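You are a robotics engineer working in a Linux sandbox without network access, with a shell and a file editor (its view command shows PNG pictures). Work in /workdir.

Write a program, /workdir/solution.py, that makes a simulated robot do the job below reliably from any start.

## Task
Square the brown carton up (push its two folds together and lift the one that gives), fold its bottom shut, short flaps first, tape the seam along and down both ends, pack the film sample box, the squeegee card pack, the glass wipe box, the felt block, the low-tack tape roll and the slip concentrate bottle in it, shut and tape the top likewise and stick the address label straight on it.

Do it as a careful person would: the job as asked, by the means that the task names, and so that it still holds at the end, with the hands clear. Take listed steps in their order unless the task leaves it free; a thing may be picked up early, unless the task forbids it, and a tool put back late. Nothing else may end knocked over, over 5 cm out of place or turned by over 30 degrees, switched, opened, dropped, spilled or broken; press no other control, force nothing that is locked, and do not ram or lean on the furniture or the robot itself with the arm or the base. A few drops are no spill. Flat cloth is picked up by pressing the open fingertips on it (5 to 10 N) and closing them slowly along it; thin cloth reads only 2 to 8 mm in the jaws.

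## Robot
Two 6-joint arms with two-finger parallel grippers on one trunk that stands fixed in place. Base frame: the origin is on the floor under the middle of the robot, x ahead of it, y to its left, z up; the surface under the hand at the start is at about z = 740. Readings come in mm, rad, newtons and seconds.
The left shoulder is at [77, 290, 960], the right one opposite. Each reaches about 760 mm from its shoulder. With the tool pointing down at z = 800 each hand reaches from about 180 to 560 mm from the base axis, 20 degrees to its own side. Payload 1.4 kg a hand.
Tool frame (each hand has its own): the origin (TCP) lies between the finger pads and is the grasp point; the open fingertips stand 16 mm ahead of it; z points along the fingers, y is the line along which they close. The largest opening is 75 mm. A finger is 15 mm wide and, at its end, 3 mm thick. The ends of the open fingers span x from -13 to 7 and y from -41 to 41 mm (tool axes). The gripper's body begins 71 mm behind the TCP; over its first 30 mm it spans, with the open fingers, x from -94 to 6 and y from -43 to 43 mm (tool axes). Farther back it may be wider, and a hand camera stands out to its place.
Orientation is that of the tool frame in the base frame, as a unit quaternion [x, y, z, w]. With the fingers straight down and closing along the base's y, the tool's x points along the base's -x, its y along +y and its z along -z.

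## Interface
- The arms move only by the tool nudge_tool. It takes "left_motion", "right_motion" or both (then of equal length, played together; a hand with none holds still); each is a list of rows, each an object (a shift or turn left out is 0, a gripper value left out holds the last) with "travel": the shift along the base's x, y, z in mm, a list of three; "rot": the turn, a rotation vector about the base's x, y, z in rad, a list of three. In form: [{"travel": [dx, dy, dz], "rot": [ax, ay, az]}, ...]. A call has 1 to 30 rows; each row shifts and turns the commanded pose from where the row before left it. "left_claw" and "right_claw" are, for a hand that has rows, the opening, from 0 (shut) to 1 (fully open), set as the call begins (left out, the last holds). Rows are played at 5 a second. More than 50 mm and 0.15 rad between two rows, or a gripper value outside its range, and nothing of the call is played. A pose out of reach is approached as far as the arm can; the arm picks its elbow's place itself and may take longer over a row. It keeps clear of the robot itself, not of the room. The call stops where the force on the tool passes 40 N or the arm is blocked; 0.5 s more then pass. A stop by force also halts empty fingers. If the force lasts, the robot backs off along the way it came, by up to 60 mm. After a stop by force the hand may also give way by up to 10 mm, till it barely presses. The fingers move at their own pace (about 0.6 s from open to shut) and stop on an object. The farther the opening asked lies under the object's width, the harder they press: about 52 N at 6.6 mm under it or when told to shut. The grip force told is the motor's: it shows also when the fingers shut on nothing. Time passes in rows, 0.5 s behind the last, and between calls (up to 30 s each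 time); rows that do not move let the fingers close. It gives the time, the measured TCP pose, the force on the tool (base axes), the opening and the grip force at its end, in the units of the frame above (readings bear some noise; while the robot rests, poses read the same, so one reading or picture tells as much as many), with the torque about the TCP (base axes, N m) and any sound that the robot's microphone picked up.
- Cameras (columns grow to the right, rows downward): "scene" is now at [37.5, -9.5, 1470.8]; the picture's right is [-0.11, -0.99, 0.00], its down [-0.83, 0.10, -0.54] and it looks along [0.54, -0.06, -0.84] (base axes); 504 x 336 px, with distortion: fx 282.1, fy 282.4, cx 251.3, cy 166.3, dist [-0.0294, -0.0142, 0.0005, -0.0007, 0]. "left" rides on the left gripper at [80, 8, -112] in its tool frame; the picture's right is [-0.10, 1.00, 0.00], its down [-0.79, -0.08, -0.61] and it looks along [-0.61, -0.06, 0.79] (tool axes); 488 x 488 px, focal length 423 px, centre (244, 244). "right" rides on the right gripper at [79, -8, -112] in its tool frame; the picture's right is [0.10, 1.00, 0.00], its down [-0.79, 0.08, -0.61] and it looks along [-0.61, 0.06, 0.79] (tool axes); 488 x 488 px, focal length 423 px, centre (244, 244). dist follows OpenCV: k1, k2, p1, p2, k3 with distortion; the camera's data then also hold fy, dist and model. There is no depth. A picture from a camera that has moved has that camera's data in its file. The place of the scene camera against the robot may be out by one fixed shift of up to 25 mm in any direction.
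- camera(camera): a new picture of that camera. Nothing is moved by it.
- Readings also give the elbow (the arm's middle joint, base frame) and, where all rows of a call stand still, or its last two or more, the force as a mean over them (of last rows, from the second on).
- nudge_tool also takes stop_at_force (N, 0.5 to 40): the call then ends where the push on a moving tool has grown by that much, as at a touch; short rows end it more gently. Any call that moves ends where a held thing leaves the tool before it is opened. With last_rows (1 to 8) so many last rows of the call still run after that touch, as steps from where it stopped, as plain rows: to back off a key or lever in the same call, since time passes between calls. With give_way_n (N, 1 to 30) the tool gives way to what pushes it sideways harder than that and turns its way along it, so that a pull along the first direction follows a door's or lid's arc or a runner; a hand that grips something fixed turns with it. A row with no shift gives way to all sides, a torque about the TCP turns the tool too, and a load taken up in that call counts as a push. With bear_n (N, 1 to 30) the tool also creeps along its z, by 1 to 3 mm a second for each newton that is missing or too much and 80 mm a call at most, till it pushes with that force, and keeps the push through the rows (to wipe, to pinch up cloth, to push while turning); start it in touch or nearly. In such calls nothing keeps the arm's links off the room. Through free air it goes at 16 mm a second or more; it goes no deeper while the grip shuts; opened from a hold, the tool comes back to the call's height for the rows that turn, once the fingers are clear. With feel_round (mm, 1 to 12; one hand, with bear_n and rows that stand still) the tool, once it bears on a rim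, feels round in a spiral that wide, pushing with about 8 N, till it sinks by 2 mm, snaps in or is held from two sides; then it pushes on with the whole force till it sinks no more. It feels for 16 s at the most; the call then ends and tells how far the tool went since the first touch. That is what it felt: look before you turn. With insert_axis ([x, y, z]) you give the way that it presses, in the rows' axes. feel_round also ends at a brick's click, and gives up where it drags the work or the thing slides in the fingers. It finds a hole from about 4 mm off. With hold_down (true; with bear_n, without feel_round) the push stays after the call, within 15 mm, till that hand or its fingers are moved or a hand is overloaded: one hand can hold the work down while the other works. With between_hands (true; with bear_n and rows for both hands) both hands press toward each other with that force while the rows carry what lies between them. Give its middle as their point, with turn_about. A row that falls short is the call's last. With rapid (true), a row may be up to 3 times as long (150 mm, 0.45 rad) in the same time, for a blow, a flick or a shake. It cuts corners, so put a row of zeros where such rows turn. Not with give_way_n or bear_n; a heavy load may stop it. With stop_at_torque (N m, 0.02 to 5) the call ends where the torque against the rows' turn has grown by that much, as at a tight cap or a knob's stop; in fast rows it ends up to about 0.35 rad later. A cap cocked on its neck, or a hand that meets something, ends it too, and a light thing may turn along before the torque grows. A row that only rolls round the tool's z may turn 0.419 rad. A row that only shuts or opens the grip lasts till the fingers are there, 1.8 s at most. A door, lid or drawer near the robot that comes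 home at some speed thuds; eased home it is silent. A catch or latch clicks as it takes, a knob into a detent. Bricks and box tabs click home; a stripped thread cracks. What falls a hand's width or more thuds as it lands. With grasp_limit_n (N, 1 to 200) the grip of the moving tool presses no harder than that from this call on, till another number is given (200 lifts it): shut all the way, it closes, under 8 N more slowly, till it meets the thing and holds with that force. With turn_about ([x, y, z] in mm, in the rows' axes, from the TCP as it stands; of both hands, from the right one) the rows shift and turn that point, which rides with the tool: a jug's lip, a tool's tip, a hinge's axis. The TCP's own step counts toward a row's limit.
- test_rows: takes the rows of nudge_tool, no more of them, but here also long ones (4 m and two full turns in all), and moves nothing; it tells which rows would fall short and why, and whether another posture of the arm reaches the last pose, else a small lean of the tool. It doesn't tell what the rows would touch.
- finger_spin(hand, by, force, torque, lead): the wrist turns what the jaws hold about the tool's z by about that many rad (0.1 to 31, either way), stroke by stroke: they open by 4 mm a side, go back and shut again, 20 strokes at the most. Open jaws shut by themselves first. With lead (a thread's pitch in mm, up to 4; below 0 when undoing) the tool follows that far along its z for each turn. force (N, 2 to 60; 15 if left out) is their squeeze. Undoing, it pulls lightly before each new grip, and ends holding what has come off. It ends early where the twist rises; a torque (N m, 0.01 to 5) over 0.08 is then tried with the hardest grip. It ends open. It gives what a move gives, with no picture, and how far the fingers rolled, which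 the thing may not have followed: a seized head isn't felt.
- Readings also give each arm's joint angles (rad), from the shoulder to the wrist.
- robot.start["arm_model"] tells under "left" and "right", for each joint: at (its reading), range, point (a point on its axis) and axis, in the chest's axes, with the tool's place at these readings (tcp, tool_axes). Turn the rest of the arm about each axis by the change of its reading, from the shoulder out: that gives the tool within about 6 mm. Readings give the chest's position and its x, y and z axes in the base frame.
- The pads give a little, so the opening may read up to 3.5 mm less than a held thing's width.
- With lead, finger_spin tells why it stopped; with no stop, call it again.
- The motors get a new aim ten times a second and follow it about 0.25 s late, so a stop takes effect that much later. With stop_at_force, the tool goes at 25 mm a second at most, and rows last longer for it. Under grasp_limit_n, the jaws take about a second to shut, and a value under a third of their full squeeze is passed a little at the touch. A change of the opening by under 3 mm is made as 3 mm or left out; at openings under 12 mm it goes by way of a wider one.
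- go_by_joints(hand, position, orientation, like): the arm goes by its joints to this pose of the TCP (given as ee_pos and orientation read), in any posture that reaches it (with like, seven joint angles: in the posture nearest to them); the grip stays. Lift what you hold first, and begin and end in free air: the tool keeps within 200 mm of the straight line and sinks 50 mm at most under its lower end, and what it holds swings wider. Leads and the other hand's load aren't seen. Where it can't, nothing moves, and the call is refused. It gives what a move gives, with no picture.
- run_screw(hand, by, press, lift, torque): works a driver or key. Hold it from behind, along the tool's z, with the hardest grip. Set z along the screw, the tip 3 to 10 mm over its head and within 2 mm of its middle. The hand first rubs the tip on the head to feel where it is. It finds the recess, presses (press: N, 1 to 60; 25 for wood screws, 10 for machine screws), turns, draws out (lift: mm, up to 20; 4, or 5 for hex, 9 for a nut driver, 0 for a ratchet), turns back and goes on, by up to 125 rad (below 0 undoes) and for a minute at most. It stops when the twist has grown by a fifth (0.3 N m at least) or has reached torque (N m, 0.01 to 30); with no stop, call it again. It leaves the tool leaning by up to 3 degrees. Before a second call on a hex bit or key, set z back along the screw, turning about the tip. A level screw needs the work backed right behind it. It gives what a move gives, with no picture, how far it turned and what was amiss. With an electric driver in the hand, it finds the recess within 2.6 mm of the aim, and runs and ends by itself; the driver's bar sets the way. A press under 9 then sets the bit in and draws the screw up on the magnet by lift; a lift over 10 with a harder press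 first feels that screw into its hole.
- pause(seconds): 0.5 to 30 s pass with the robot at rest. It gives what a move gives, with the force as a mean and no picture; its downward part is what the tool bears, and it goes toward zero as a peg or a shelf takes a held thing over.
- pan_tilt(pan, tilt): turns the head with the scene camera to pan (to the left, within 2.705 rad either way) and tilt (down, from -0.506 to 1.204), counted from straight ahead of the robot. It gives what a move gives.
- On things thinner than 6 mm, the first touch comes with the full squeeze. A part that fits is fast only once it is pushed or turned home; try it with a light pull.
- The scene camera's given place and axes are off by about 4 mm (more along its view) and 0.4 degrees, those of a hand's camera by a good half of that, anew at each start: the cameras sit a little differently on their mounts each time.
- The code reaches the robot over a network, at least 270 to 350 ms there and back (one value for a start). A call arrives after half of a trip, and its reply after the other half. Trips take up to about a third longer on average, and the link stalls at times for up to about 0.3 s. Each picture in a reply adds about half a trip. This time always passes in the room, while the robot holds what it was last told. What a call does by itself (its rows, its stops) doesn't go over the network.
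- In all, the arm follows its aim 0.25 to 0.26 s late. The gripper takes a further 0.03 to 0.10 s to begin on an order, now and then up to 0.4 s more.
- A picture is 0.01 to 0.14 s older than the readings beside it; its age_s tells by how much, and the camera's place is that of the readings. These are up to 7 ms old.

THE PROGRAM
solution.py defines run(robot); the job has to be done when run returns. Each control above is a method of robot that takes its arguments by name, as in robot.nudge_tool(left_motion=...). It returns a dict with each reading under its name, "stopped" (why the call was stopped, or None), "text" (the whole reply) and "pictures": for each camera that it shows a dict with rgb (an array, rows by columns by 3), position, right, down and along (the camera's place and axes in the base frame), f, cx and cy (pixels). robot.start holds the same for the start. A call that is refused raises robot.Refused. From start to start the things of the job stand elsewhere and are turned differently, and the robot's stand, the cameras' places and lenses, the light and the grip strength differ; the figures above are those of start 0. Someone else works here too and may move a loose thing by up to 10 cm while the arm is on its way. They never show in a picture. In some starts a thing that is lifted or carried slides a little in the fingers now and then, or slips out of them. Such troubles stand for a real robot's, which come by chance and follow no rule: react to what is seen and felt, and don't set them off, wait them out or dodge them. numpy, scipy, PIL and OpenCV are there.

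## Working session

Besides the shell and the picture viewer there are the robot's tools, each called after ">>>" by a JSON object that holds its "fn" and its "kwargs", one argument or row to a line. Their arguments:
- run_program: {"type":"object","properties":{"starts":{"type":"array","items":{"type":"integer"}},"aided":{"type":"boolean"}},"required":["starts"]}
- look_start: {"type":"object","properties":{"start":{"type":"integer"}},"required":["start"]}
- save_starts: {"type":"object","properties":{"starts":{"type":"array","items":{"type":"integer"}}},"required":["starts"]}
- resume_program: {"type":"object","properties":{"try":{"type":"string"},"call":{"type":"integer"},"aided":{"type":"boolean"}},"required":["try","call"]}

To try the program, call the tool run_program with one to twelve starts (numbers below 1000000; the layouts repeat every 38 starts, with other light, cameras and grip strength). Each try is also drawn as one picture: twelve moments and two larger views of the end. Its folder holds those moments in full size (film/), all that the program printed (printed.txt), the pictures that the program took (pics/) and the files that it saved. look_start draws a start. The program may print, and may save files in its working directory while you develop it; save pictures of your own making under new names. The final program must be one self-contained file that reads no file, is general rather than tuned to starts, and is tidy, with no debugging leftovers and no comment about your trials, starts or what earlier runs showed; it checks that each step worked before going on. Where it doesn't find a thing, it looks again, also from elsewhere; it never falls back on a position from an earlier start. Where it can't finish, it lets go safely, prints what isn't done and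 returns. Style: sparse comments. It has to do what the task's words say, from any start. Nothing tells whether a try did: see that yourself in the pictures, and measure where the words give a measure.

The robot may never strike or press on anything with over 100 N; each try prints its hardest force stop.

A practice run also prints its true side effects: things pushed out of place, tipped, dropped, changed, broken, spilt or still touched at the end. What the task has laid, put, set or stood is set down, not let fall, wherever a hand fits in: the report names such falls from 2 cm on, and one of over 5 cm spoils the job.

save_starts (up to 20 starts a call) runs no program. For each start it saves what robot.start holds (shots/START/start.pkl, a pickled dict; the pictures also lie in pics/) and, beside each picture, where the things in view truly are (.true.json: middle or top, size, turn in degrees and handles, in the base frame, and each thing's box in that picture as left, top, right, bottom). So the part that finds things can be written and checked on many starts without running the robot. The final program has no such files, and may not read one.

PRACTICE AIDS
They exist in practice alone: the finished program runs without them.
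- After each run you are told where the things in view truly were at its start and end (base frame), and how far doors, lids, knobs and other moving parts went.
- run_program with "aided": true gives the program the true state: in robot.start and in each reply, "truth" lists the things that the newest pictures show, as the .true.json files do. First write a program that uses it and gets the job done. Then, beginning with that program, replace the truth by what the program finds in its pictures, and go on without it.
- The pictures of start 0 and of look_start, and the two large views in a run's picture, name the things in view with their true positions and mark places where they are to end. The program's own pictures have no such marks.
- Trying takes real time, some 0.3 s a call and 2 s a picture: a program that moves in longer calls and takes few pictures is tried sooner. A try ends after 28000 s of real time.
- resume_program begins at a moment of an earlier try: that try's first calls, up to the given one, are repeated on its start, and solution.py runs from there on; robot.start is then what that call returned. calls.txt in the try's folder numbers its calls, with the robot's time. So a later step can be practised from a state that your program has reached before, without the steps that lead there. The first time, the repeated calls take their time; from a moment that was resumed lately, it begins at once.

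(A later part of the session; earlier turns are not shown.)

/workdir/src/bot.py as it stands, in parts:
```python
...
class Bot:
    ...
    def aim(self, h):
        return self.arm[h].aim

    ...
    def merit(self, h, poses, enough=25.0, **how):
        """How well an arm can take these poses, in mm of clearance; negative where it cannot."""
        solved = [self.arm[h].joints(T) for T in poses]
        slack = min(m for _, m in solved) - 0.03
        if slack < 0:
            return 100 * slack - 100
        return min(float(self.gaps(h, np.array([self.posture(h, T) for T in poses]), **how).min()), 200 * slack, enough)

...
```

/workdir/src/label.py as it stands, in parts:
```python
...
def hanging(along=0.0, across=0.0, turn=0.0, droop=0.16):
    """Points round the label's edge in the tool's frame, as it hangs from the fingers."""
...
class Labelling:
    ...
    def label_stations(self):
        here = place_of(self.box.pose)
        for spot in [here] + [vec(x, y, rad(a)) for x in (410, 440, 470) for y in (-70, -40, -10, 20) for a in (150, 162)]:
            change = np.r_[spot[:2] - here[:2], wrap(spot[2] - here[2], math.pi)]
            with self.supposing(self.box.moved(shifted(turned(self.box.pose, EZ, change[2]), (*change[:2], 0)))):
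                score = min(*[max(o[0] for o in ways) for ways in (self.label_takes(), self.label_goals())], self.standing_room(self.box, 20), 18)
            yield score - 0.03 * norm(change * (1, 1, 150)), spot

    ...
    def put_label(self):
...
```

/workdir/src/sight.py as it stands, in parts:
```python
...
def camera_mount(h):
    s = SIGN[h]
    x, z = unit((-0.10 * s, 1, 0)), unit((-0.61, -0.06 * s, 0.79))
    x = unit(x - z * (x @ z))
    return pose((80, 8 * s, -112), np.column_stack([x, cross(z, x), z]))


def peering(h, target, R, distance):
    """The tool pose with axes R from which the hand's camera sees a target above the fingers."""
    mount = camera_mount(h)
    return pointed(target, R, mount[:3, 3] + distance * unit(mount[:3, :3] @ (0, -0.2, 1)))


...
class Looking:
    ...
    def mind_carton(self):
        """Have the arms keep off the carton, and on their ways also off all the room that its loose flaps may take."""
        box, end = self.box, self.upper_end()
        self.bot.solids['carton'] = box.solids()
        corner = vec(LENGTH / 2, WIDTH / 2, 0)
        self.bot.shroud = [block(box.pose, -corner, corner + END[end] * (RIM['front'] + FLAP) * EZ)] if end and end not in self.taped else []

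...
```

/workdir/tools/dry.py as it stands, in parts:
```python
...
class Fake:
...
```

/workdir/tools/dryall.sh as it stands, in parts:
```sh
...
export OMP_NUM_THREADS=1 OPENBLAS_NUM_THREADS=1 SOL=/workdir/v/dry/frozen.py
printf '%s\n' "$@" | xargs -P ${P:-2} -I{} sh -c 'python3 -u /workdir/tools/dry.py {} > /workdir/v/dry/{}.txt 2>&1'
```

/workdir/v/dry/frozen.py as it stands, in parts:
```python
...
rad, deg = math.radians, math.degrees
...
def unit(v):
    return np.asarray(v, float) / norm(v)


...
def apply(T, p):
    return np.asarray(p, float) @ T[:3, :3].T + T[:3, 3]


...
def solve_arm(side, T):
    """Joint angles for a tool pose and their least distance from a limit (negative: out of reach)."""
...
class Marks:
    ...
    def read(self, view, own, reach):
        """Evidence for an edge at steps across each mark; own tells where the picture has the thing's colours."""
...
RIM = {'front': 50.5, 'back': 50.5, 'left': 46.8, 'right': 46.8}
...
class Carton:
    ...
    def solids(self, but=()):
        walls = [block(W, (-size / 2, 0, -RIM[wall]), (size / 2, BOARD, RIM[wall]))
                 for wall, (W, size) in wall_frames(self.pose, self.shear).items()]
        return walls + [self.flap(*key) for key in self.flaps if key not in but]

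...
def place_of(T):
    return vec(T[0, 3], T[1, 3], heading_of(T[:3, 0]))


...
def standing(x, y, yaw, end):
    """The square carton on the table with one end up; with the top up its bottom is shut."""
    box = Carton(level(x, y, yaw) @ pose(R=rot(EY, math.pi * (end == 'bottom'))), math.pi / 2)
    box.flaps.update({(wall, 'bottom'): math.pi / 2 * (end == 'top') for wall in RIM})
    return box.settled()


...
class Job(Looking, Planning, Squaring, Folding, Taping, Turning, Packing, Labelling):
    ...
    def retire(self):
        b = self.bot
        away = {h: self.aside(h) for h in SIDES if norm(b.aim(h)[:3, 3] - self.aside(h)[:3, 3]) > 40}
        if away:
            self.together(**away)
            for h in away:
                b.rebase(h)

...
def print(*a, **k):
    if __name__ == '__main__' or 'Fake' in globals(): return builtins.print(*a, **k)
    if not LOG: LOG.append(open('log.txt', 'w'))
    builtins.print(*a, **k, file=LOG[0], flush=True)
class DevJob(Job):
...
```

```bash
cd /workdir; sleep 120; pgrep -f dry.py | wc -l; for n in 16 33 21 24 25 26 27 28 29 30 31 32 34 35 36 37 0 7 3 20 1 2; do echo "$n: $(grep -c margin v/dry/$n.txt) $(grep -m1 spots v/dry/$n.txt | cut -c9-) $(grep -i "TROUBLE\|dry:\|Error\|failed" v/dry/$n.txt | cut -c1-100)"; done
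```

```text
3
16: 0  [ 470. -170.  -90.] [485. -85. 138.] [445.9  58.9 148. ] TROUBLE found no way to look from close by after ['put the tape gun back']
dry: 445 calls, 1088 s sim, 92.1 s cpu
33: 0  [450.  50. -70.] [425. -85. 138.] [385.4  45.7 142. ] dry: 463 calls, 1128 s sim, 68.7 s cpu
21: 0  [ 430. -170. -100.] [425. -85. 138.] [385.4  45.7 142. ] dry: 471 calls, 1135 s sim, 100.9 s cpu
24: 0  [394.9 -44.1 -77. ] [425. -65. 144.] [385.4  45.7 142. ] dry: 435 calls, 1074 s sim, 61.8 s cpu
25: 0  [450. -50. -90.] [445. -85. 138.] [402.8  32.2 142. ] dry: 451 calls, 1103 s sim, 69.6 s cpu
26: 0  [410.  10. -80.] [425. -45. 151.] [385.4  45.7 142. ] dry: 453 calls, 1115 s sim, 79.0 s cpu
27: 0  [ 449.9 -123.5 -112. ] [425. -85. 138.] [385.4  45.7 142. ] dry: 461 calls, 1108 s sim, 56.4 s cpu
28: 0  [390. -10. -90.] [425. -45. 144.] [385.4  45.7 142. ] dry: 456 calls, 1108 s sim, 73.1 s cpu
29: 0  [ 393.6 -176.3  -98. ] [425. -85. 138.] [385.4  45.7 142. ] dry: 457 calls, 1096 s sim, 63.1 s cpu
30: 0  [ 502.2 -198.6  -96. ] [425. -85. 138.] [398.3  63.1 145. ] dry: 446 calls, 1087 s sim, 62.0 s cpu
31: 0  [372.6 -88.3 -98. ] [425. -85. 138.] [385.4  45.7 142. ] dry: 421 calls, 1038 s sim, 52.6 s cpu
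32: 0  [410. -70. -90.] [425. -85. 138.] [385.4  45.7 142. ] dry: 437 calls, 1072 s sim, 64.3 s cpu
34: 0  [ 445.5 -132.7  -95. ] [425. -85. 138.] [385.4  45.7 142. ] dry: 456 calls, 1093 s sim, 63.1 s cpu
35: 0  [409.4 -78.  -92. ] [425. -85. 138.] [385.4  45.7 142. ] dry: 449 calls, 1084 s sim, 59.5 s cpu
36: 0  [410. -30. -90.] [405. -85. 132.] [385.4  45.7 142. ] dry: 455 calls, 1117 s sim, 62.0 s cpu
37: 0  [ 410. -110.  -90.] [425. -85. 138.] [385.4  45.7 142. ] dry: 464 calls, 1119 s sim, 89.7 s cpu
0: 0  [ 430. -110.  -90.] [425. -85. 138.] [357.1  13.1 136. ] dry: 464 calls, 1117 s sim, 89.7 s cpu
7: 0  [ 410. -130.  -90.] [425. -85. 138.] [357.1  13.1 136. ] dry: 455 calls, 1104 s sim, 78.4 s cpu
3: 0  [490.9 -80.9 -96.3] [485. -85. 138.] [445.9  58.9 148. ] TROUBLE found no way to look from close by after ['put the tape gun back']
dry: 423 calls, 1044 s sim, 68.6 s cpu
20: 0  [ 395. -140.  -90.] [425. -85. 138.] [385.4  45.7 142. ] dry: 449 calls, 1084 s sim, 58.5 s cpu
1: 0  [495. -40. -90.] [425. -85. 138.] [398.3  63.1 145. ] dry: 465 calls, 1115 s sim, 53.2 s cpu
2: 0  [445. -90. -90.] [425. -85. 138.] [385.4  45.7 142. ] 
```

```bash
cd /workdir; cat > /tmp/v2.py <<'E'
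import sys,os
sys.argv=sys.argv[:1]
exec(open('/workdir/tools/dry.py').read())
for lay in ('3','16'):
    F=Fake(lay); j=DevJob(F); b=j.bot; j.retire()
    for g in j.goods: b.solids.pop(g.name)
    j.taped={'top','bottom'}; j.box=standing(485,-85,rad(138),'top'); j.box.flaps.update({(w,'top'):math.pi/2 for w in RIM}); j.mind_carton()
    print([(round(s),x.round(1)) for s,x in sorted(j.label_stations(),key=lambda o:-o[0])[:5]])
    try: j.put_label()
    except Trouble as e: print(e)
    print(place_of(j.box.pose),b.aim('right')[:3,3],b.aim('right')[:3,2].round(2))
    points=apply(b.aim('right'),hanging()[[8,9,22,23]]); target=points.mean(0); out=[]
    for k, R in enumerate(Rotation.random(6000, np.random.default_rng(0)).as_matrix()):
        U = peering('left', target, R, 450); eye = apply(U, camera_mount('left')[:3, 3]); steep = unit(eye - target)[2]
        if steep>0.4 and solve_arm('left',U)[1]>0.1: out.append((round(b.merit('left',[U],45)),round(b.merit('left',[U],45,skip=['arm'])),round(steep,2),round(solve_arm('left',U)[1],2)))
    print(sorted(out)[::-1][:12])
E
python3 /tmp/v2.py
```

```text
[(4, array([485. , -85. ,   2.4])), (-17, array([470. , -70. ,   2.6])), (-17, array([470. , -40. ,   2.6])), (-18, array([470. , -70. ,   2.8])), (-18, array([470. , -40. ,   2.8]))]
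   choose label the carton [4.5]
   choose take the label [23.2, 36]
   choose lay the label [19.3]
   best -100
found no way to look from close by
[485.  -85.    2.4] [454.7 -96.7 944.5] [ 0.6 -0.6 -0.5]
[(28, 39, np.float64(0.4), 0.24), (19, 45, np.float64(0.44), 0.27), (19, 29, np.float64(0.49), 0.18), (19, 20, np.float64(0.55), 0.47), (17, 45, np.float64(0.45), 0.33), (16, 45, np.float64(0.49), 0.36), (15, 15, np.float64(0.68), 0.1), (14, 45, np.float64(0.45), 0.76), (14, 33, np.float64(0.47), 0.19), (13, 37, np.float64(0.69), 0.22), (11, 40, np.float64(0.55), 0.53), (10, 45, np.float64(0.4), 0.59)]
[(8, array([485. , -85. ,   2.4])), (-13, array([470. , -70. ,   2.6])), (-13, array([470. , -40. ,   2.6])), (-14, array([470. , -70. ,   2.8])), (-14, array([470. , -40. ,   2.8]))]
   choose label the carton [8.5]
   choose take the label [25.0, 30]
   choose lay the label [19.3]
   best -100
found no way to look from close by
[485.  -85.    2.4] [454.7 -96.7 944.5] [ 0.6 -0.6 -0.5]
[(28, 39, np.float64(0.4), 0.24), (19, 45, np.float64(0.44), 0.27), (19, 29, np.float64(0.49), 0.18), (19, 20, np.float64(0.55), 0.47), (17, 45, np.float64(0.45), 0.33), (16, 45, np.float64(0.49), 0.36), (15, 15, np.float64(0.68), 0.1), (14, 45, np.float64(0.45), 0.76), (14, 33, np.float64(0.47), 0.19), (13, 37, np.float64(0.69), 0.22), (11, 40, np.float64(0.55), 0.53), (10, 45, np.float64(0.4), 0.59)]
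```

```bash
cd /workdir; ls; wc -l src/*.py; cat src/ORDER; cat /tmp/v2.py
```

```text
__pycache__
bak
ck
exp
pics
runs
shots
solution.py
src
start0
tools
v
    29 src/base0.py
   336 src/bot.py
    89 src/cam.py
   226 src/dev.py
   179 src/find.py
   252 src/fold.py
   143 src/geom.py
   193 src/job.py
   163 src/label.py
     5 src/main.py
   320 src/pack.py
   122 src/plan.py
   139 src/room.py
   186 src/see.py
    81 src/shapes.py
   318 src/sight.py
   170 src/square.py
   298 src/tape.py
    89 src/turn.py
  3338 total
src/geom.py src/cam.py src/see.py src/room.py src/bot.py src/shapes.py src/fold.py src/square.py src/tape.py src/turn.py src/pack.py src/label.py src/find.py src/sight.py src/plan.py src/job.py
import sys,os
sys.argv=sys.argv[:1]
exec(open('/workdir/tools/dry.py').read())
for lay in ('3','16'):
    F=Fake(lay); j=DevJob(F); b=j.bot; j.retire()
    for g in j.goods: b.solids.pop(g.name)
    j.taped={'top','bottom'}; j.box=standing(485,-85,rad(138),'top'); j.box.flaps.update({(w,'top'):math.pi/2 for w in RIM}); j.mind_carton()
    print([(round(s),x.round(1)) for s,x in sorted(j.label_stations(),key=lambda o:-o[0])[:5]])
    try: j.put_label()
    except Trouble as e: print(e)
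    print(place_of(j.box.pose),b.aim('right')[:3,3],b.aim('right')[:3,2].round(2))
    points=apply(b.aim('right'),hanging()[[8,9,22,23]]); target=points.mean(0); out=[]
    for k, R in enumerate(Rotation.random(6000, np.random.default_rng(0)).as_matrix()):
        U = peering('left', target, R, 450); eye = apply(U, camera_mount('left')[:3, 3]); steep = unit(eye - target)[2]
        if steep>0.4 and solve_arm('left',U)[1]>0.1: out.append((round(b.merit('left',[U],45)),round(b.merit('left',[U],45,skip=['arm'])),round(steep,2),round(solve_arm('left',U)[1],2)))
    print(sorted(out)[::-1][:12])
```

```bash
cd /workdir; cat src/label.py; grep -n "label" src/job.py src/plan.py src/sight.py
```

```text
# ---------------------------------------------------------------- labelling

LABEL, LABEL_LEVEL, BITE = vec(114, 76), TABLE + 75.5, 15.0
BITTEN = pose((BITE - LABEL[0] / 2, 0, 0))


def hanging(along=0.0, across=0.0, turn=0.0, droop=0.16):
    """Points round the label's edge in the tool's frame, as it hangs from the fingers."""
    free = LABEL[0] - BITE
    edge = [(x, y, 0) for x in np.linspace(0, free, 12) for y in (-38, 38)] + [(free, y, 0) for y in range(-30, 31, 10)]
    x, y, _ = apply(level(along, across, turn, 0), edge).T
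    t = np.clip(x / free, 1e-3, None)
    sag = droop * t * t * (6 - 4 * t + t * t) / 3
    return apply(inv(label_grip(0)) @ BITTEN, np.c_[x - 0.55 * free * sag ** 2 / t, y, -free * sag])


def label_grip(pitch):
    """The tool in the label's frame (x from its free end to its rear), fingers above and below it."""
    return BITTEN @ pointed((0, 0, 0), leaning(0, rad(90 - pitch), math.pi / 2))


class Labelling:
    def label_lies(self, L):
        self.label = L
        self.bot.solids['feeder'] = [block(L, (-33, -60, -75), (85, 60, 0))]

    def find_label(self):
        before = place_of(self.label)
        x = self.confirm('right', 'label', lambda x: label_shape(level(*x, LABEL_LEVEL)), paper, before, (5, 5, 0.04))
        if x is not None:
            self.label_lies(level(*x, LABEL_LEVEL))
        return x is not None and norm((x - before) * (1, 1, 100)) < 12

    def label_takes(self):
        for pitch in (22, 30, 36):
            T = self.label @ label_grip(pitch)
            poses = [T, T @ pose((0, 0, -45)), shifted(T, 85 * EZ - 50 * self.label[:3, 0])]
            yield self.bot.merit('right', poses, skip=['arm', 'fingers'], opening=26) - 0.3 * abs(pitch - 30), pitch

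    def label_goals(self):
        """Places along the seam, as seen from the carton, where the label can be laid."""
        for side, turn in itertools.product((1, -1), (0, math.pi)):
            goal = self.seam('top') @ pose((0, side * 29, 0), rot(EZ, turn))
            T = shifted(goal @ label_grip(35), 3 * EZ)
            poses = [T, shifted(T, -35 * goal[:3, 0]), shifted(T, 80 * EZ)]
            yield self.bot.merit('right', poses, skip=['arm', 'fingers', 'load'], opening=12) + 8 + side, inv(self.box.pose) @ goal

    def label_stations(self):
        here = place_of(self.box.pose)
        for spot in [here] + [vec(x, y, rad(a)) for x in (410, 440, 470) for y in (-70, -40, -10, 20) for a in (150, 162)]:
            change = np.r_[spot[:2] - here[:2], wrap(spot[2] - here[2], math.pi)]
            with self.supposing(self.box.moved(shifted(turned(self.box.pose, EZ, change[2]), (*change[:2], 0)))):
                score = min(*[max(o[0] for o in ways) for ways in (self.label_takes(), self.label_goals())], self.standing_room(self.box, 20), 18)
            yield score - 0.03 * norm(change * (1, 1, 150)), spot

    def take_label(self):
        """Pinch the label's free end and peel it off the feeder."""
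        b = self.bot
        grip = label_grip(*self.choose(self.label_takes(), 'take the label', -8))
        self.alone('right', self.label @ grip @ pose((0, 0, -45)), claw={'right': 26})
        b.settle('right')
        if not self.find_label():
            return
        T, along = self.label @ grip, self.label[:3, 0]
        b.move(right=shifted(T, -22 * along), speed=50)
        b.settle('right')
        b.move(right=T, speed=40)
        b.move(claw={'right': 0}, rest=4)
        b.move(right=[shifted(T, up * EZ - back * along) for back, up in ((3, 12), (12, 30), (30, 55), (50, 85))], speed=25)
        b.arm['right'].holds = np.c_[hanging(), np.full(len(hanging()), 12)]

    def held_label(self):
        """Look at the label in the fingers and at the carton under it; gives the label's shift and turn in them, or None."""
        T = self.bot.at('right')
        view = self.vantage('left', apply(T, hanging()[[8, 9, 22, 23]]), ['load'])
        own = ndimage.binary_fill_holes(cv2.morphologyEx(view.white(), cv2.MORPH_CLOSE, np.ones((11, 11))) > 0.5)
        depth = ndimage.distance_transform_edt(~own) - ndimage.distance_transform_edt(own)
        guess, spread = vec(0, 0, 0, 0.16, 0, 0, 0), vec(5, 5, 0.12, 0.15, 2, 2, 2)

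        def edge(x):
            return apply(T, hanging(*x[:4])) + x[4:]

        def miss(x):
            off, shown = (ndimage.map_coordinates(image, view.project(edge(x)).T[::-1], order=1, mode='nearest') for image in (depth, view.open))
            return np.r_[off * shown, (x - guess) / spread]
        fits = [least_squares(miss, guess + np.r_[0, 0, turn, 0, 0, 0, 0], loss='soft_l1', x_scale=spread, max_nfev=30) for turn in (0, -0.25, 0.25)]
        x = min(fits, key=lambda f: f.cost).x
        patch = view.paint([edge(x)])
        found = (patch * own * view.open).sum() > 0.5 * (patch * view.open).sum()
        print('   held label v%d' % self.shots, x[:4] * (1, 1, 57, 57), (patch * own * view.open).sum() / (patch * view.open).sum(), [round(f.cost) for f in fits]) #DEV
        view.open *= 1 - view.paint([edge(x)], 6)
        self.survey(reach=60, view=view)
        return BITTEN @ level(*x[:3], 0) @ inv(BITTEN) if found else None

    def stick_label(self):
        """Lay the label in the fingers on the carton, its far end first."""
        b = self.bot
        spot, = self.choose(self.label_goals(), 'lay the label', -8)
        goal = self.box.pose @ spot

        def lowered(height):
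            return shifted(goal @ label_grip(32), (height + 3) * EZ + 0.56 * height ** 2 / (LABEL[0] - BITE) * goal[:3, 0])
        self.alone('right', lowered(85))
        b.settle('right')
        slip = self.held_label()
        if slip is None:
            return b.arm['right'].release()
        goal = self.box.pose @ spot @ inv(slip)
        self.together(left=self.aside('left'), right=lowered(85))
        if self.stirred(15):
            return None
        b.settle('right')
        b.arm['right'].release()
        b.move(right=[lowered(z) for z in (70, 52, 35, 20, 8, 3)], speed=25, rest=3)
        b.most_rows = 10
        b.move(right=lowered(6), claw={'right': 12}, rest=4)
        b.move(right=shifted(lowered(6), -32 * goal[:3, 0]), speed=20)
        return b.move(right=shifted(lowered(6), 45 * EZ - 30 * goal[:3, 0]), speed=80)

    def laid_label(self):
        """Where the label lies on the carton, or None."""
        self.retire()
        self.resurvey([self.box])
        view, S = self.look('scene'), self.seam('top')
        return spot_label(view, view.paint([apply(S, [(x, y, 0) for x in (-125, 125) for y in (-90, 90)])]), S[2, 3])

    def dab_label(self, L):
        b = self.bot

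        def options():
            for h, veer, lean, roll in itertools.product(SIDES, (0, 180), (10, 25, 40), (180, 0)):
                R = leaning(rad(veer), rad(lean), rad(roll))
                poses = [L @ pointed((x, 0, z), R) for x in (-50, 50) for z in (0, 35)]
                yield b.merit(h, poses, skip=['arm', 'fingers'], opening=38) - 0.1 * lean, h, veer, lean, R
        h, _, _, R = self.choose(options(), 'press the label on')
        self.alone(h, L @ pointed((50, 0, 35), R), claw={h: 38})
        if self.stirred(15):
            return False
        for x in np.linspace(50, -50, 8):
            b.move(**{h: L @ pointed((x, 0, 12), R)}, speed=60, least=2)
            b.move(**{h: L @ pointed((x, 0, 0), R)}, press={h: -7 * EZ}, least=3, rest=1)
            b.move(**{h: L @ pointed((x, 0, 12), R)}, press={h: np.zeros(3)}, least=2)
        b.move(**{h: L @ pointed((-50, 0, 45), R)})
        return True

    def put_label(self):
        for _ in range(8):
            if len(self.bot.arm['right'].holds):
                self.stick_label()
                continue
            L = self.laid_label()
            if L is None:
                self.bring(*self.choose(self.label_stations(), 'label the carton', -8), 14)
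                self.take_label()
            elif self.dab_label(L):
                askew = abs(deg(wrap(heading_of(L[:3, 0]) - heading_of(self.box.pose[:3, 0]), math.pi)))
                print('   label at', apply(inv(self.seam('top')), L[:3, 3]), askew) #DEV
                if askew > 8:
                    print('The label is %.0f degrees askew.' % askew)
                return
        raise Trouble('the label is not on the carton')
src/job.py:10:        self.box = self.gun = self.gun_home = self.label = self.bounds = None
src/job.py:46:            self.seek(name, vec(450, -400 if name in ('gun', 'label') else 250))
src/job.py:138:        yield 'address label', self.put_label
src/sight.py:284:        names = ['label'] * (not len(b.arm['right'].holds)) + ['gun'] * (not b.arm['right'].taken)
src/sight.py:291:        if 'label' in names:
src/sight.py:292:            found['label'] = spot_label(view, over_table(view, self.bounds, LABEL_LEVEL), LABEL_LEVEL)
src/sight.py:293:            if found['label'] is not None:
src/sight.py:294:                self.label_lies(found['label'])
```

```bash
cd /workdir; cat src/sight.py
```

```text
# ---------------------------------------------------------------- looking

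def camera_mount(h):
    s = SIGN[h]
    x, z = unit((-0.10 * s, 1, 0)), unit((-0.61, -0.06 * s, 0.79))
    x = unit(x - z * (x @ z))
    return pose((80, 8 * s, -112), np.column_stack([x, cross(z, x), z]))


def peering(h, target, R, distance):
    """The tool pose with axes R from which the hand's camera sees a target above the fingers."""
    mount = camera_mount(h)
    return pointed(target, R, mount[:3, 3] + distance * unit(mount[:3, :3] @ (0, -0.2, 1)))


def finger_clouds(opening):
    side = [(6, 18, 4), (-7, 18, 4), (10, -8, 8), (11, -40, 26), (-50, -44, 22), (11, -66, 38), (-94, -66, 38)]
    fingers = [[(x, s * (opening / 2 + k * thick - 1), z) for x, z, thick in side for k in (0, 1)] for s in (1, -1)]
    return fingers + [list(itertools.product((-94, 9), (-70, 70), (-65, -72)))]


def scene_pose(given, error):
    return shifted(given @ pose(R=small(error)[:3, :3]), error[:3])


SCENE_SPREAD = np.r_[13, 12, 9, np.radians([0.25] * 3)]
JITTER = np.r_[0.3, 0.3, 0.3, np.radians([0.1] * 3)]


class Sighting:
    """How the flat carton lay before a camera, and how well that is known."""

    def __init__(self, view, B, reach):
        own = brown(view)
        start = search(view, own, lambda x: flat_carton(lying(*x).pose), [place_of(B) + (0, 0, a) for a in (0, -0.07, 0.07)], reach)[0]
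        B = lying(*start).pose
        x, share, spread = fit(view, own, lambda x: flat_carton(B @ small(x)), np.zeros(6), (20, 20, 20, 0.08, 0.08, 0.08), (12, 6, 3, 1.5, 1.0))
        self.relative = inv(view.pose) @ B @ small(x)
        self.good = share > 0.7 and cover(view, own, flat_carton(B @ small(x))) > 0.9
        carried = slopes(lambda d: twist(inv(self.relative) @ small(d) @ self.relative), np.zeros(6), 1e-3 * JITTER)[1] * JITTER
        self.weight = np.linalg.inv(np.linalg.cholesky(6 * spread + carried @ carried.T))
        self.camera = None
        self.share = share #DEV

    def miss(self, camera, B):
        return self.weight @ twist(inv(self.relative) @ inv(camera) @ B)


class Looking:
    def look(self, name, skip=()):
        """A new view, from where its camera truly is and with the robot's own parts left out."""
        b = self.bot
        reply = b.robot.camera(camera=name)
        b.last = {**b.last, **reply}
        view = View(reply['pictures'][name])
        view.given = view.pose
        if name in SIDES:
            view.pose = b.at(name) @ inv(b.reading(name)) @ view.given @ small(b.arm[name].skew[16:])
            view.open *= 1 - view.paint([apply(b.at(name), cloud) for cloud in finger_clouds(b.width(name))], 7)
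        else:
            view.pose = scene_pose(view.given, self.scene_error)
        for h in SIDES:
            if h != name:
                centres, radii = b.arm[h].balls(b.posture(h, b.at(h)), skip=skip)
                view.hide_balls(centres[0], radii + 12)
        if self.bounds is not None:
            view.worktop = over_table(view, self.bounds)
        self.saw(name, view) #DEV
        return view

    def sight_flat(self, name, reach):
        b, view = self.bot, self.look(name)
        seen = Sighting(view, self.box.pose, reach)
        if name in SIDES:
            reading, way = b.reading(name), b.arm[name].way
            seen.camera = lambda skew: b.arm[name].true(reading, skew, way) @ inv(reading) @ view.given @ small(skew[16:])
        else:
            seen.camera = lambda error: scene_pose(view.given, error)
            if not seen.good:
                raise Trouble('the flat carton is not to be seen clearly')
        return seen

    def adjust(self, sightings):
        """Find the errors of the arms and cameras, and the carton's places, that explain all the sightings."""
        b, n = self.bot, len(SKEW_SPREAD)
        parts = {'left': slice(0, n), 'right': slice(n, 2 * n), 'scene': slice(2 * n, 2 * n + 6)}
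        places = 1 + max(k for k, _, _ in sightings)
        x = np.r_[b.arm['left'].skew, b.arm['right'].skew, self.scene_error, np.ravel(self.places)]
        spread = np.r_[SKEW_SPREAD, SKEW_SPREAD, SCENE_SPREAD, (200, 200, 2) * places]
        prior = np.r_[SKEW_USUAL, SKEW_USUAL, np.zeros(6), x[2 * n + 6:]]
        for _ in range(3):
            normal, pull = np.diag(spread ** -2), (prior - x) / spread ** 2
            for k, name, seen in sightings:
                own = np.r_[np.arange(len(x))[parts[name]], 2 * n + 6 + 3 * k + np.arange(3)]
                miss, J = slopes(lambda y: seen.miss(seen.camera(y[:-3]), lying(*y[-3:]).pose), x[own], 1e-4 * spread[own])
                trust = 1 / (1 + miss @ miss / 40) if sum(other == name for _, other, _ in sightings) > 4 else 1
                normal[np.ix_(own, own)] += trust * J.T @ J
                pull[own] -= trust * J.T @ miss
                seen.left = norm(miss) #DEV
            x = x + np.linalg.solve(normal, pull)
        for h in SIDES:
            arm = b.arm[h]
            q = arm.joints(arm.aim)[0]
            arm.skew = x[parts[h]]
            arm.aim = arm.reached(q)
        self.scene_error, self.places = x[parts['scene']], list(x[2 * n + 6:].reshape(-1, 3))
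        self.box = lying(*self.places[-1])
        self.cov = np.linalg.inv(normal) #DEV

    def varied_poses(self, h, target, count):
        """Poses that show a target to the hand's camera, with the joints set as differently as may be."""
        b, rng = self.bot, np.random.default_rng(0)
        poses = [peering(h, target, R, rng.uniform(340, 440)) for R in Rotation.random(2500, rng).as_matrix()
                 if R[2, 2] < 0.1 and (R @ camera_mount(h)[:3, :3] @ (0, -0.2, 1))[2] < -0.62]
        poses = [T for T in poses if solve_arm(h, T)[1] > 0.2 and b.merit(h, [T], 40) > 33]
        Q = np.array([b.posture(h, T) for T in poses]) * (2, 1.5, 1.5, 1, 1, 0.7)
        chosen = [int(np.argmin(np.linalg.norm(Q - Q.mean(0), axis=1)))]
        while len(chosen) < min(count, len(Q)):
            chosen.append(int(np.argmax(np.linalg.norm(Q[:, None] - Q[chosen], axis=2).min(1))))
        here = b.posture(h) * (2, 1.5, 1.5, 1, 1, 0.7)
        while chosen:
            k = min(chosen, key=lambda k: norm(Q[k] - here))
            chosen.remove(k)
            here = Q[k]
            yield poses[k]

    def find_flat(self):
        place = spot_flat(self.look('scene'))
        if place is None:
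            raise Trouble('the flat carton is not to be seen')
        self.box = lying(*place)
        self.bot.solids['carton'] = self.box.solids()

    def calibrate(self):
        """Learn how the arms and cameras differ from their readings by viewing the flat carton from many postures."""
        b = self.bot
        self.places = [place_of(self.box.pose)]
        sightings = [(0, 'scene', self.sight_flat('scene', 10))]
        for h in SIDES * 3:
            if sum(name == h for _, name, _ in sightings) >= 7:
                continue
            kept = len(sightings)
            for T in self.varied_poses(h, self.box.pose[:3, 3], 10):
                with contextlib.suppress(Trouble):
                    b.travel(**{h: T})
                    seen = self.sight_flat(h, 70)
                    if seen.good:
                        sightings.append((len(self.places) - 1, h, seen))
                        if len(sightings) - kept in (1, 3):
                            self.adjust(sightings)
            b.travel(**{h: self.aside(h)})
            self.find_flat()
            first = next(seen for k, name, seen in sightings if name == 'scene' and k == len(self.places) - 1)
            again = self.sight_flat('scene', 10)
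            if abs(twist(inv(first.relative) @ again.relative)[[0, 2, 4]] * (1, 1, 150)).max() > 2.0:
                del sightings[kept:]
                self.places.append(place_of(self.box.pose))
                sightings.append((len(self.places) - 1, 'scene', again))
            self.adjust(sightings)
        if min(sum(name == h for _, name, _ in sightings) for h in SIDES) < 5:
            raise Trouble('the hand cameras do not see the carton')
        self.adjust(sightings)
        self.calibrated(sightings) #DEV

    def match(self, view, box, flaps, reach):
        """Fit a guess at the carton to a view: how well it is borne out, whether that is enough, and the carton."""
        own, R = brown(view), box.pose[:3, :3]
        k = int(np.argmax(abs(R[2])))
        R = Rotation.from_rotvec(cross(R[:, k] * np.sign(R[2, k]), EZ)).as_matrix() @ R
        upper = [(wall, end) for wall in RIM for end in END if END[end] * R[2, 2] > 0.5 and end not in self.taped
                 and (wall in LONG or min(box.flaps[w, end] for w in LONG) < rad(35))]

        def model(x):
            return box.moved(pose((x[0], x[1], 0), rot(EZ, x[2]) @ R), x[3], zip(upper, x[4:])).settled()

        def shape(x):
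            return model(x).prisms()
        guess = np.r_[box.pose[:2, 3], 0, box.shear, [box.flaps[key] for key in upper]]
        spread = np.r_[reach, reach, 0.005 * reach, 1e-3 if self.taped or box.shear < rad(5) else 0.06, [0.05] * len(upper)]
        starts = [guess + np.r_[0, 0, turn, 0, [0] * len(upper)] for turn in (0, -0.1, 0.1, -0.2, 0.2, -0.35, 0.35)[:3 if reach < 50 else 7]]
        fits = [fit(view, own, shape, guess, spread, (3.0, 1.5), start) for start in [guess] + search(view, own, shape, starts, 1.5 * reach)[:2]]
        x = max((f[0] for f in fits), key=lambda x: support(view, own, shape(x)))
        x[4:] = guess[4:]
        if flaps and upper:
            x[4:] = list(read_flaps(view, own, model(x), upper).values())
        x, share, _ = fit(view, own, shape, np.r_[guess[:3], x[3:]], spread, (2.0, 1.2), x)
        covered, borne = cover(view, own, shape(x)), support(view, own, shape(x))
        x[4:] = x[4:] if flaps else guess[4:]
        self.surveyed(view, model(x), share, covered, borne) #DEV
        return borne, share > 0.55 and covered > (0.62 if self.taped else 0.8), model(x)

    def survey(self, flaps=False, reach=20.0, guesses=None, view=None):
        """Find the carton anew near where it should be, on request with its upper flaps' angles. False if it isn't there."""
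        view = view or self.look('scene')
        if 'gun' in self.bot.solids:
            view.open *= 1 - view.paint(corners_of(gun_shape(self.gun)), 2)
        _, found, box = max((self.match(view, box, flaps, reach) for box in guesses or [self.box]), key=rating)
        if found:
            self.box.__dict__.update(box.__dict__)
        self.mind_carton()
        return found

    def vantage(self, h, points, skip=(), distance=340.0):
        """A view of some points from above, taken with a hand's camera past the other arm and the carton."""
        b, target = self.bot, np.mean(points, 0)
        centres, radii = b.arm[OTHER[h]].balls(b.posture(OTHER[h]), skip=skip)

        def options():
            for k, R in enumerate(Rotation.random(12000, np.random.default_rng(0)).as_matrix()):
                farther = k % 2
                T = peering(h, target, R, distance + 110 * farther)
                eye = apply(T, camera_mount(h)[:3, 3])
                steep = unit(eye - target)[2]
                if steep > 0.55 and solve_arm(h, T)[1] > 0.15:
                    rays = np.linspace(points, [eye] * len(points), 20)[3:].reshape(-1, 3)
                    sight = min((np.linalg.norm(rays[:, None] - centres, axis=-1) - radii).min(), distances(rays, b.solids['carton']).min())
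                    room = b.merit(h, [T], 45) - 25
                    yield min(room, sight, 15) + 15 * steep - 8 * farther if room > 0 else -100, k, T
        b.travel(**{h: self.choose(options(), 'look from close by', -30)[-1]})
        return self.look(h, skip)

    def mind_carton(self):
        """Have the arms keep off the carton, and on their ways also off all the room that its loose flaps may take."""
        box, end = self.box, self.upper_end()
        self.bot.solids['carton'] = box.solids()
        corner = vec(LENGTH / 2, WIDTH / 2, 0)
        self.bot.shroud = [block(box.pose, -corner, corner + END[end] * (RIM['front'] + FLAP) * EZ)] if end and end not in self.taped else []

    def inspect(self):
        """With the arms out of the way, find the carton and how its upper flaps stand."""
        self.retire()
        self.resurvey([self.box], True)

    def resurvey(self, guesses, flaps=False):
        """Find the carton after a step that may have left it in one of several ways, the likeliest first."""
        self.box.__dict__.update(guesses[0].__dict__)
        if not self.survey(flaps, 30, guesses):
            self.retire()
            if not self.survey(flaps, 100, guesses) and not self.survey(flaps, 60, self.attitudes()):
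                raise Trouble('lost sight of the carton')

    def attitudes(self):
        """Guesses at how an opened carton may rest where the most brown is, with its top as nearly as before as may be."""
        box, view = self.box, self.look('scene')
        solid = cv2.morphologyEx(brown(view) * over_table(view, self.bounds, TABLE + 60), cv2.MORPH_OPEN, np.ones((7, 7)))
        guesses = [box]
        for blob in blobs(solid, 1500)[:1]:
            for yaw, tip in itertools.product(np.radians(range(0, 180, 36)), (np.eye(3), LYING)):
                ways = [rot(EZ, yaw + half) @ tip @ rot(EY, over) for half in (0, math.pi) for over in (0, math.pi)]
                R = max(ways, key=lambda R: np.trace(R.T @ box.pose[:3, :3]) + 2 * R[:, 2] @ box.pose[:3, 2])
                guesses.append(box.moved(pose(view.on_level(blob, TABLE + 90).mean(0), R)).settled())
        return guesses

    def confirm(self, h, name, shape, colours, guess, spread):
        """Refine a thing's place with a hand's camera. If it isn't there, look for it elsewhere and give None."""
        view = self.look(h)
        own, blur = colours(view), max(1.0, zoom(view, np.concatenate(corners_of(shape(guess))).mean(0)))
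        fits = [fit(view, own, shape, start, spread, (5 * blur, 2.5 * blur, blur)) for start in [guess] + search(view, own, shape, [guess], 50)]
        x, share, _ = max(fits, key=lambda f: f[1] + cover(view, own, shape(f[0])))
        self.confirmed(view, shape(x), share, cover(view, own, shape(x))) #DEV
        if share > 0.55 and cover(view, own, shape(x)) > 0.7:
            return x
        doubts = sum(norm(place - guess[:2]) < 7 for place in self.doubts)
        self.doubts.append(guess[:2])
        if doubts % 3 == 2:
            return guess
        if name in self.take_stock() or doubts:
            self.seek(name, guess[:2])
        return None

    def take_stock(self):
        """With the arms out of the way, find everything that lies on the table; gives the names of the things not seen."""
        b = self.bot
        self.retire()
        view = self.look('scene')
        if self.box.shear < 2 * FLAT_SHEAR:
            self.find_flat()
            self.bounds = table_bounds(view)
        else:
            self.resurvey([self.box])
        b.solids['poster'] = spot_poster(view, self.bounds) or b.solids['poster']
        names = ['label'] * (not len(b.arm['right'].holds)) + ['gun'] * (not b.arm['right'].taken)
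        return self.spot(view, names + [good.name for good in self.waiting() if good.name in b.solids or not b.arm['left'].taken])

    def spot(self, view, names):
        """Find loose things in a view; gives the names of those that it does not show."""
        b, found = self.bot, {}
        view.open *= 1 - view.paint(corners_of(self.box.prisms() + [cuboid(*solid) for solid in b.solids['poster']]), 1)
        if 'label' in names:
            found['label'] = spot_label(view, over_table(view, self.bounds, LABEL_LEVEL), LABEL_LEVEL)
            if found['label'] is not None:
                self.label_lies(found['label'])
        if 'gun' in names:
            found['gun'] = spot_gun(view, over_table(view, self.bounds, GUN_LEVEL))
            if found['gun'] is not None:
                self.gun_lies(found['gun'])
        view.open *= 1 - view.paint([cuboid(*solid).corners() for solid in b.solids.get('gun', [])], 1)
        for good in self.goods:
            if good.name in names:
                found[good.name] = spot_good(view, good, over_table(view, self.bounds, TABLE + good.size[2] / 2))
                self.stocked(good, found[good.name], view) #DEV
                if found[good.name] is not None:
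                    self.place_good(good, found[good.name])
        return [name for name in names if found[name] is None]

    def seek(self, name, near):
        """Look for a thing with the hands' cameras, all over the table if need be."""
        grid = [vec(self.bounds[0, 0] + x, y) for x in (110, 330) for y in range(-500, 501, 200)]
        for place in [near] + sorted(grid, key=lambda place: norm(place - near)):
            h = 'left' if place[1] > -60 else 'right'
            with contextlib.suppress(Trouble):
                self.retire()
                print('   seek', name, place) #DEV
                if not self.spot(self.vantage(h, [vec(*place, TABLE + 20)], distance=400), [name]):
                    return
        raise Trouble('the %s is nowhere to be seen' % name)
```

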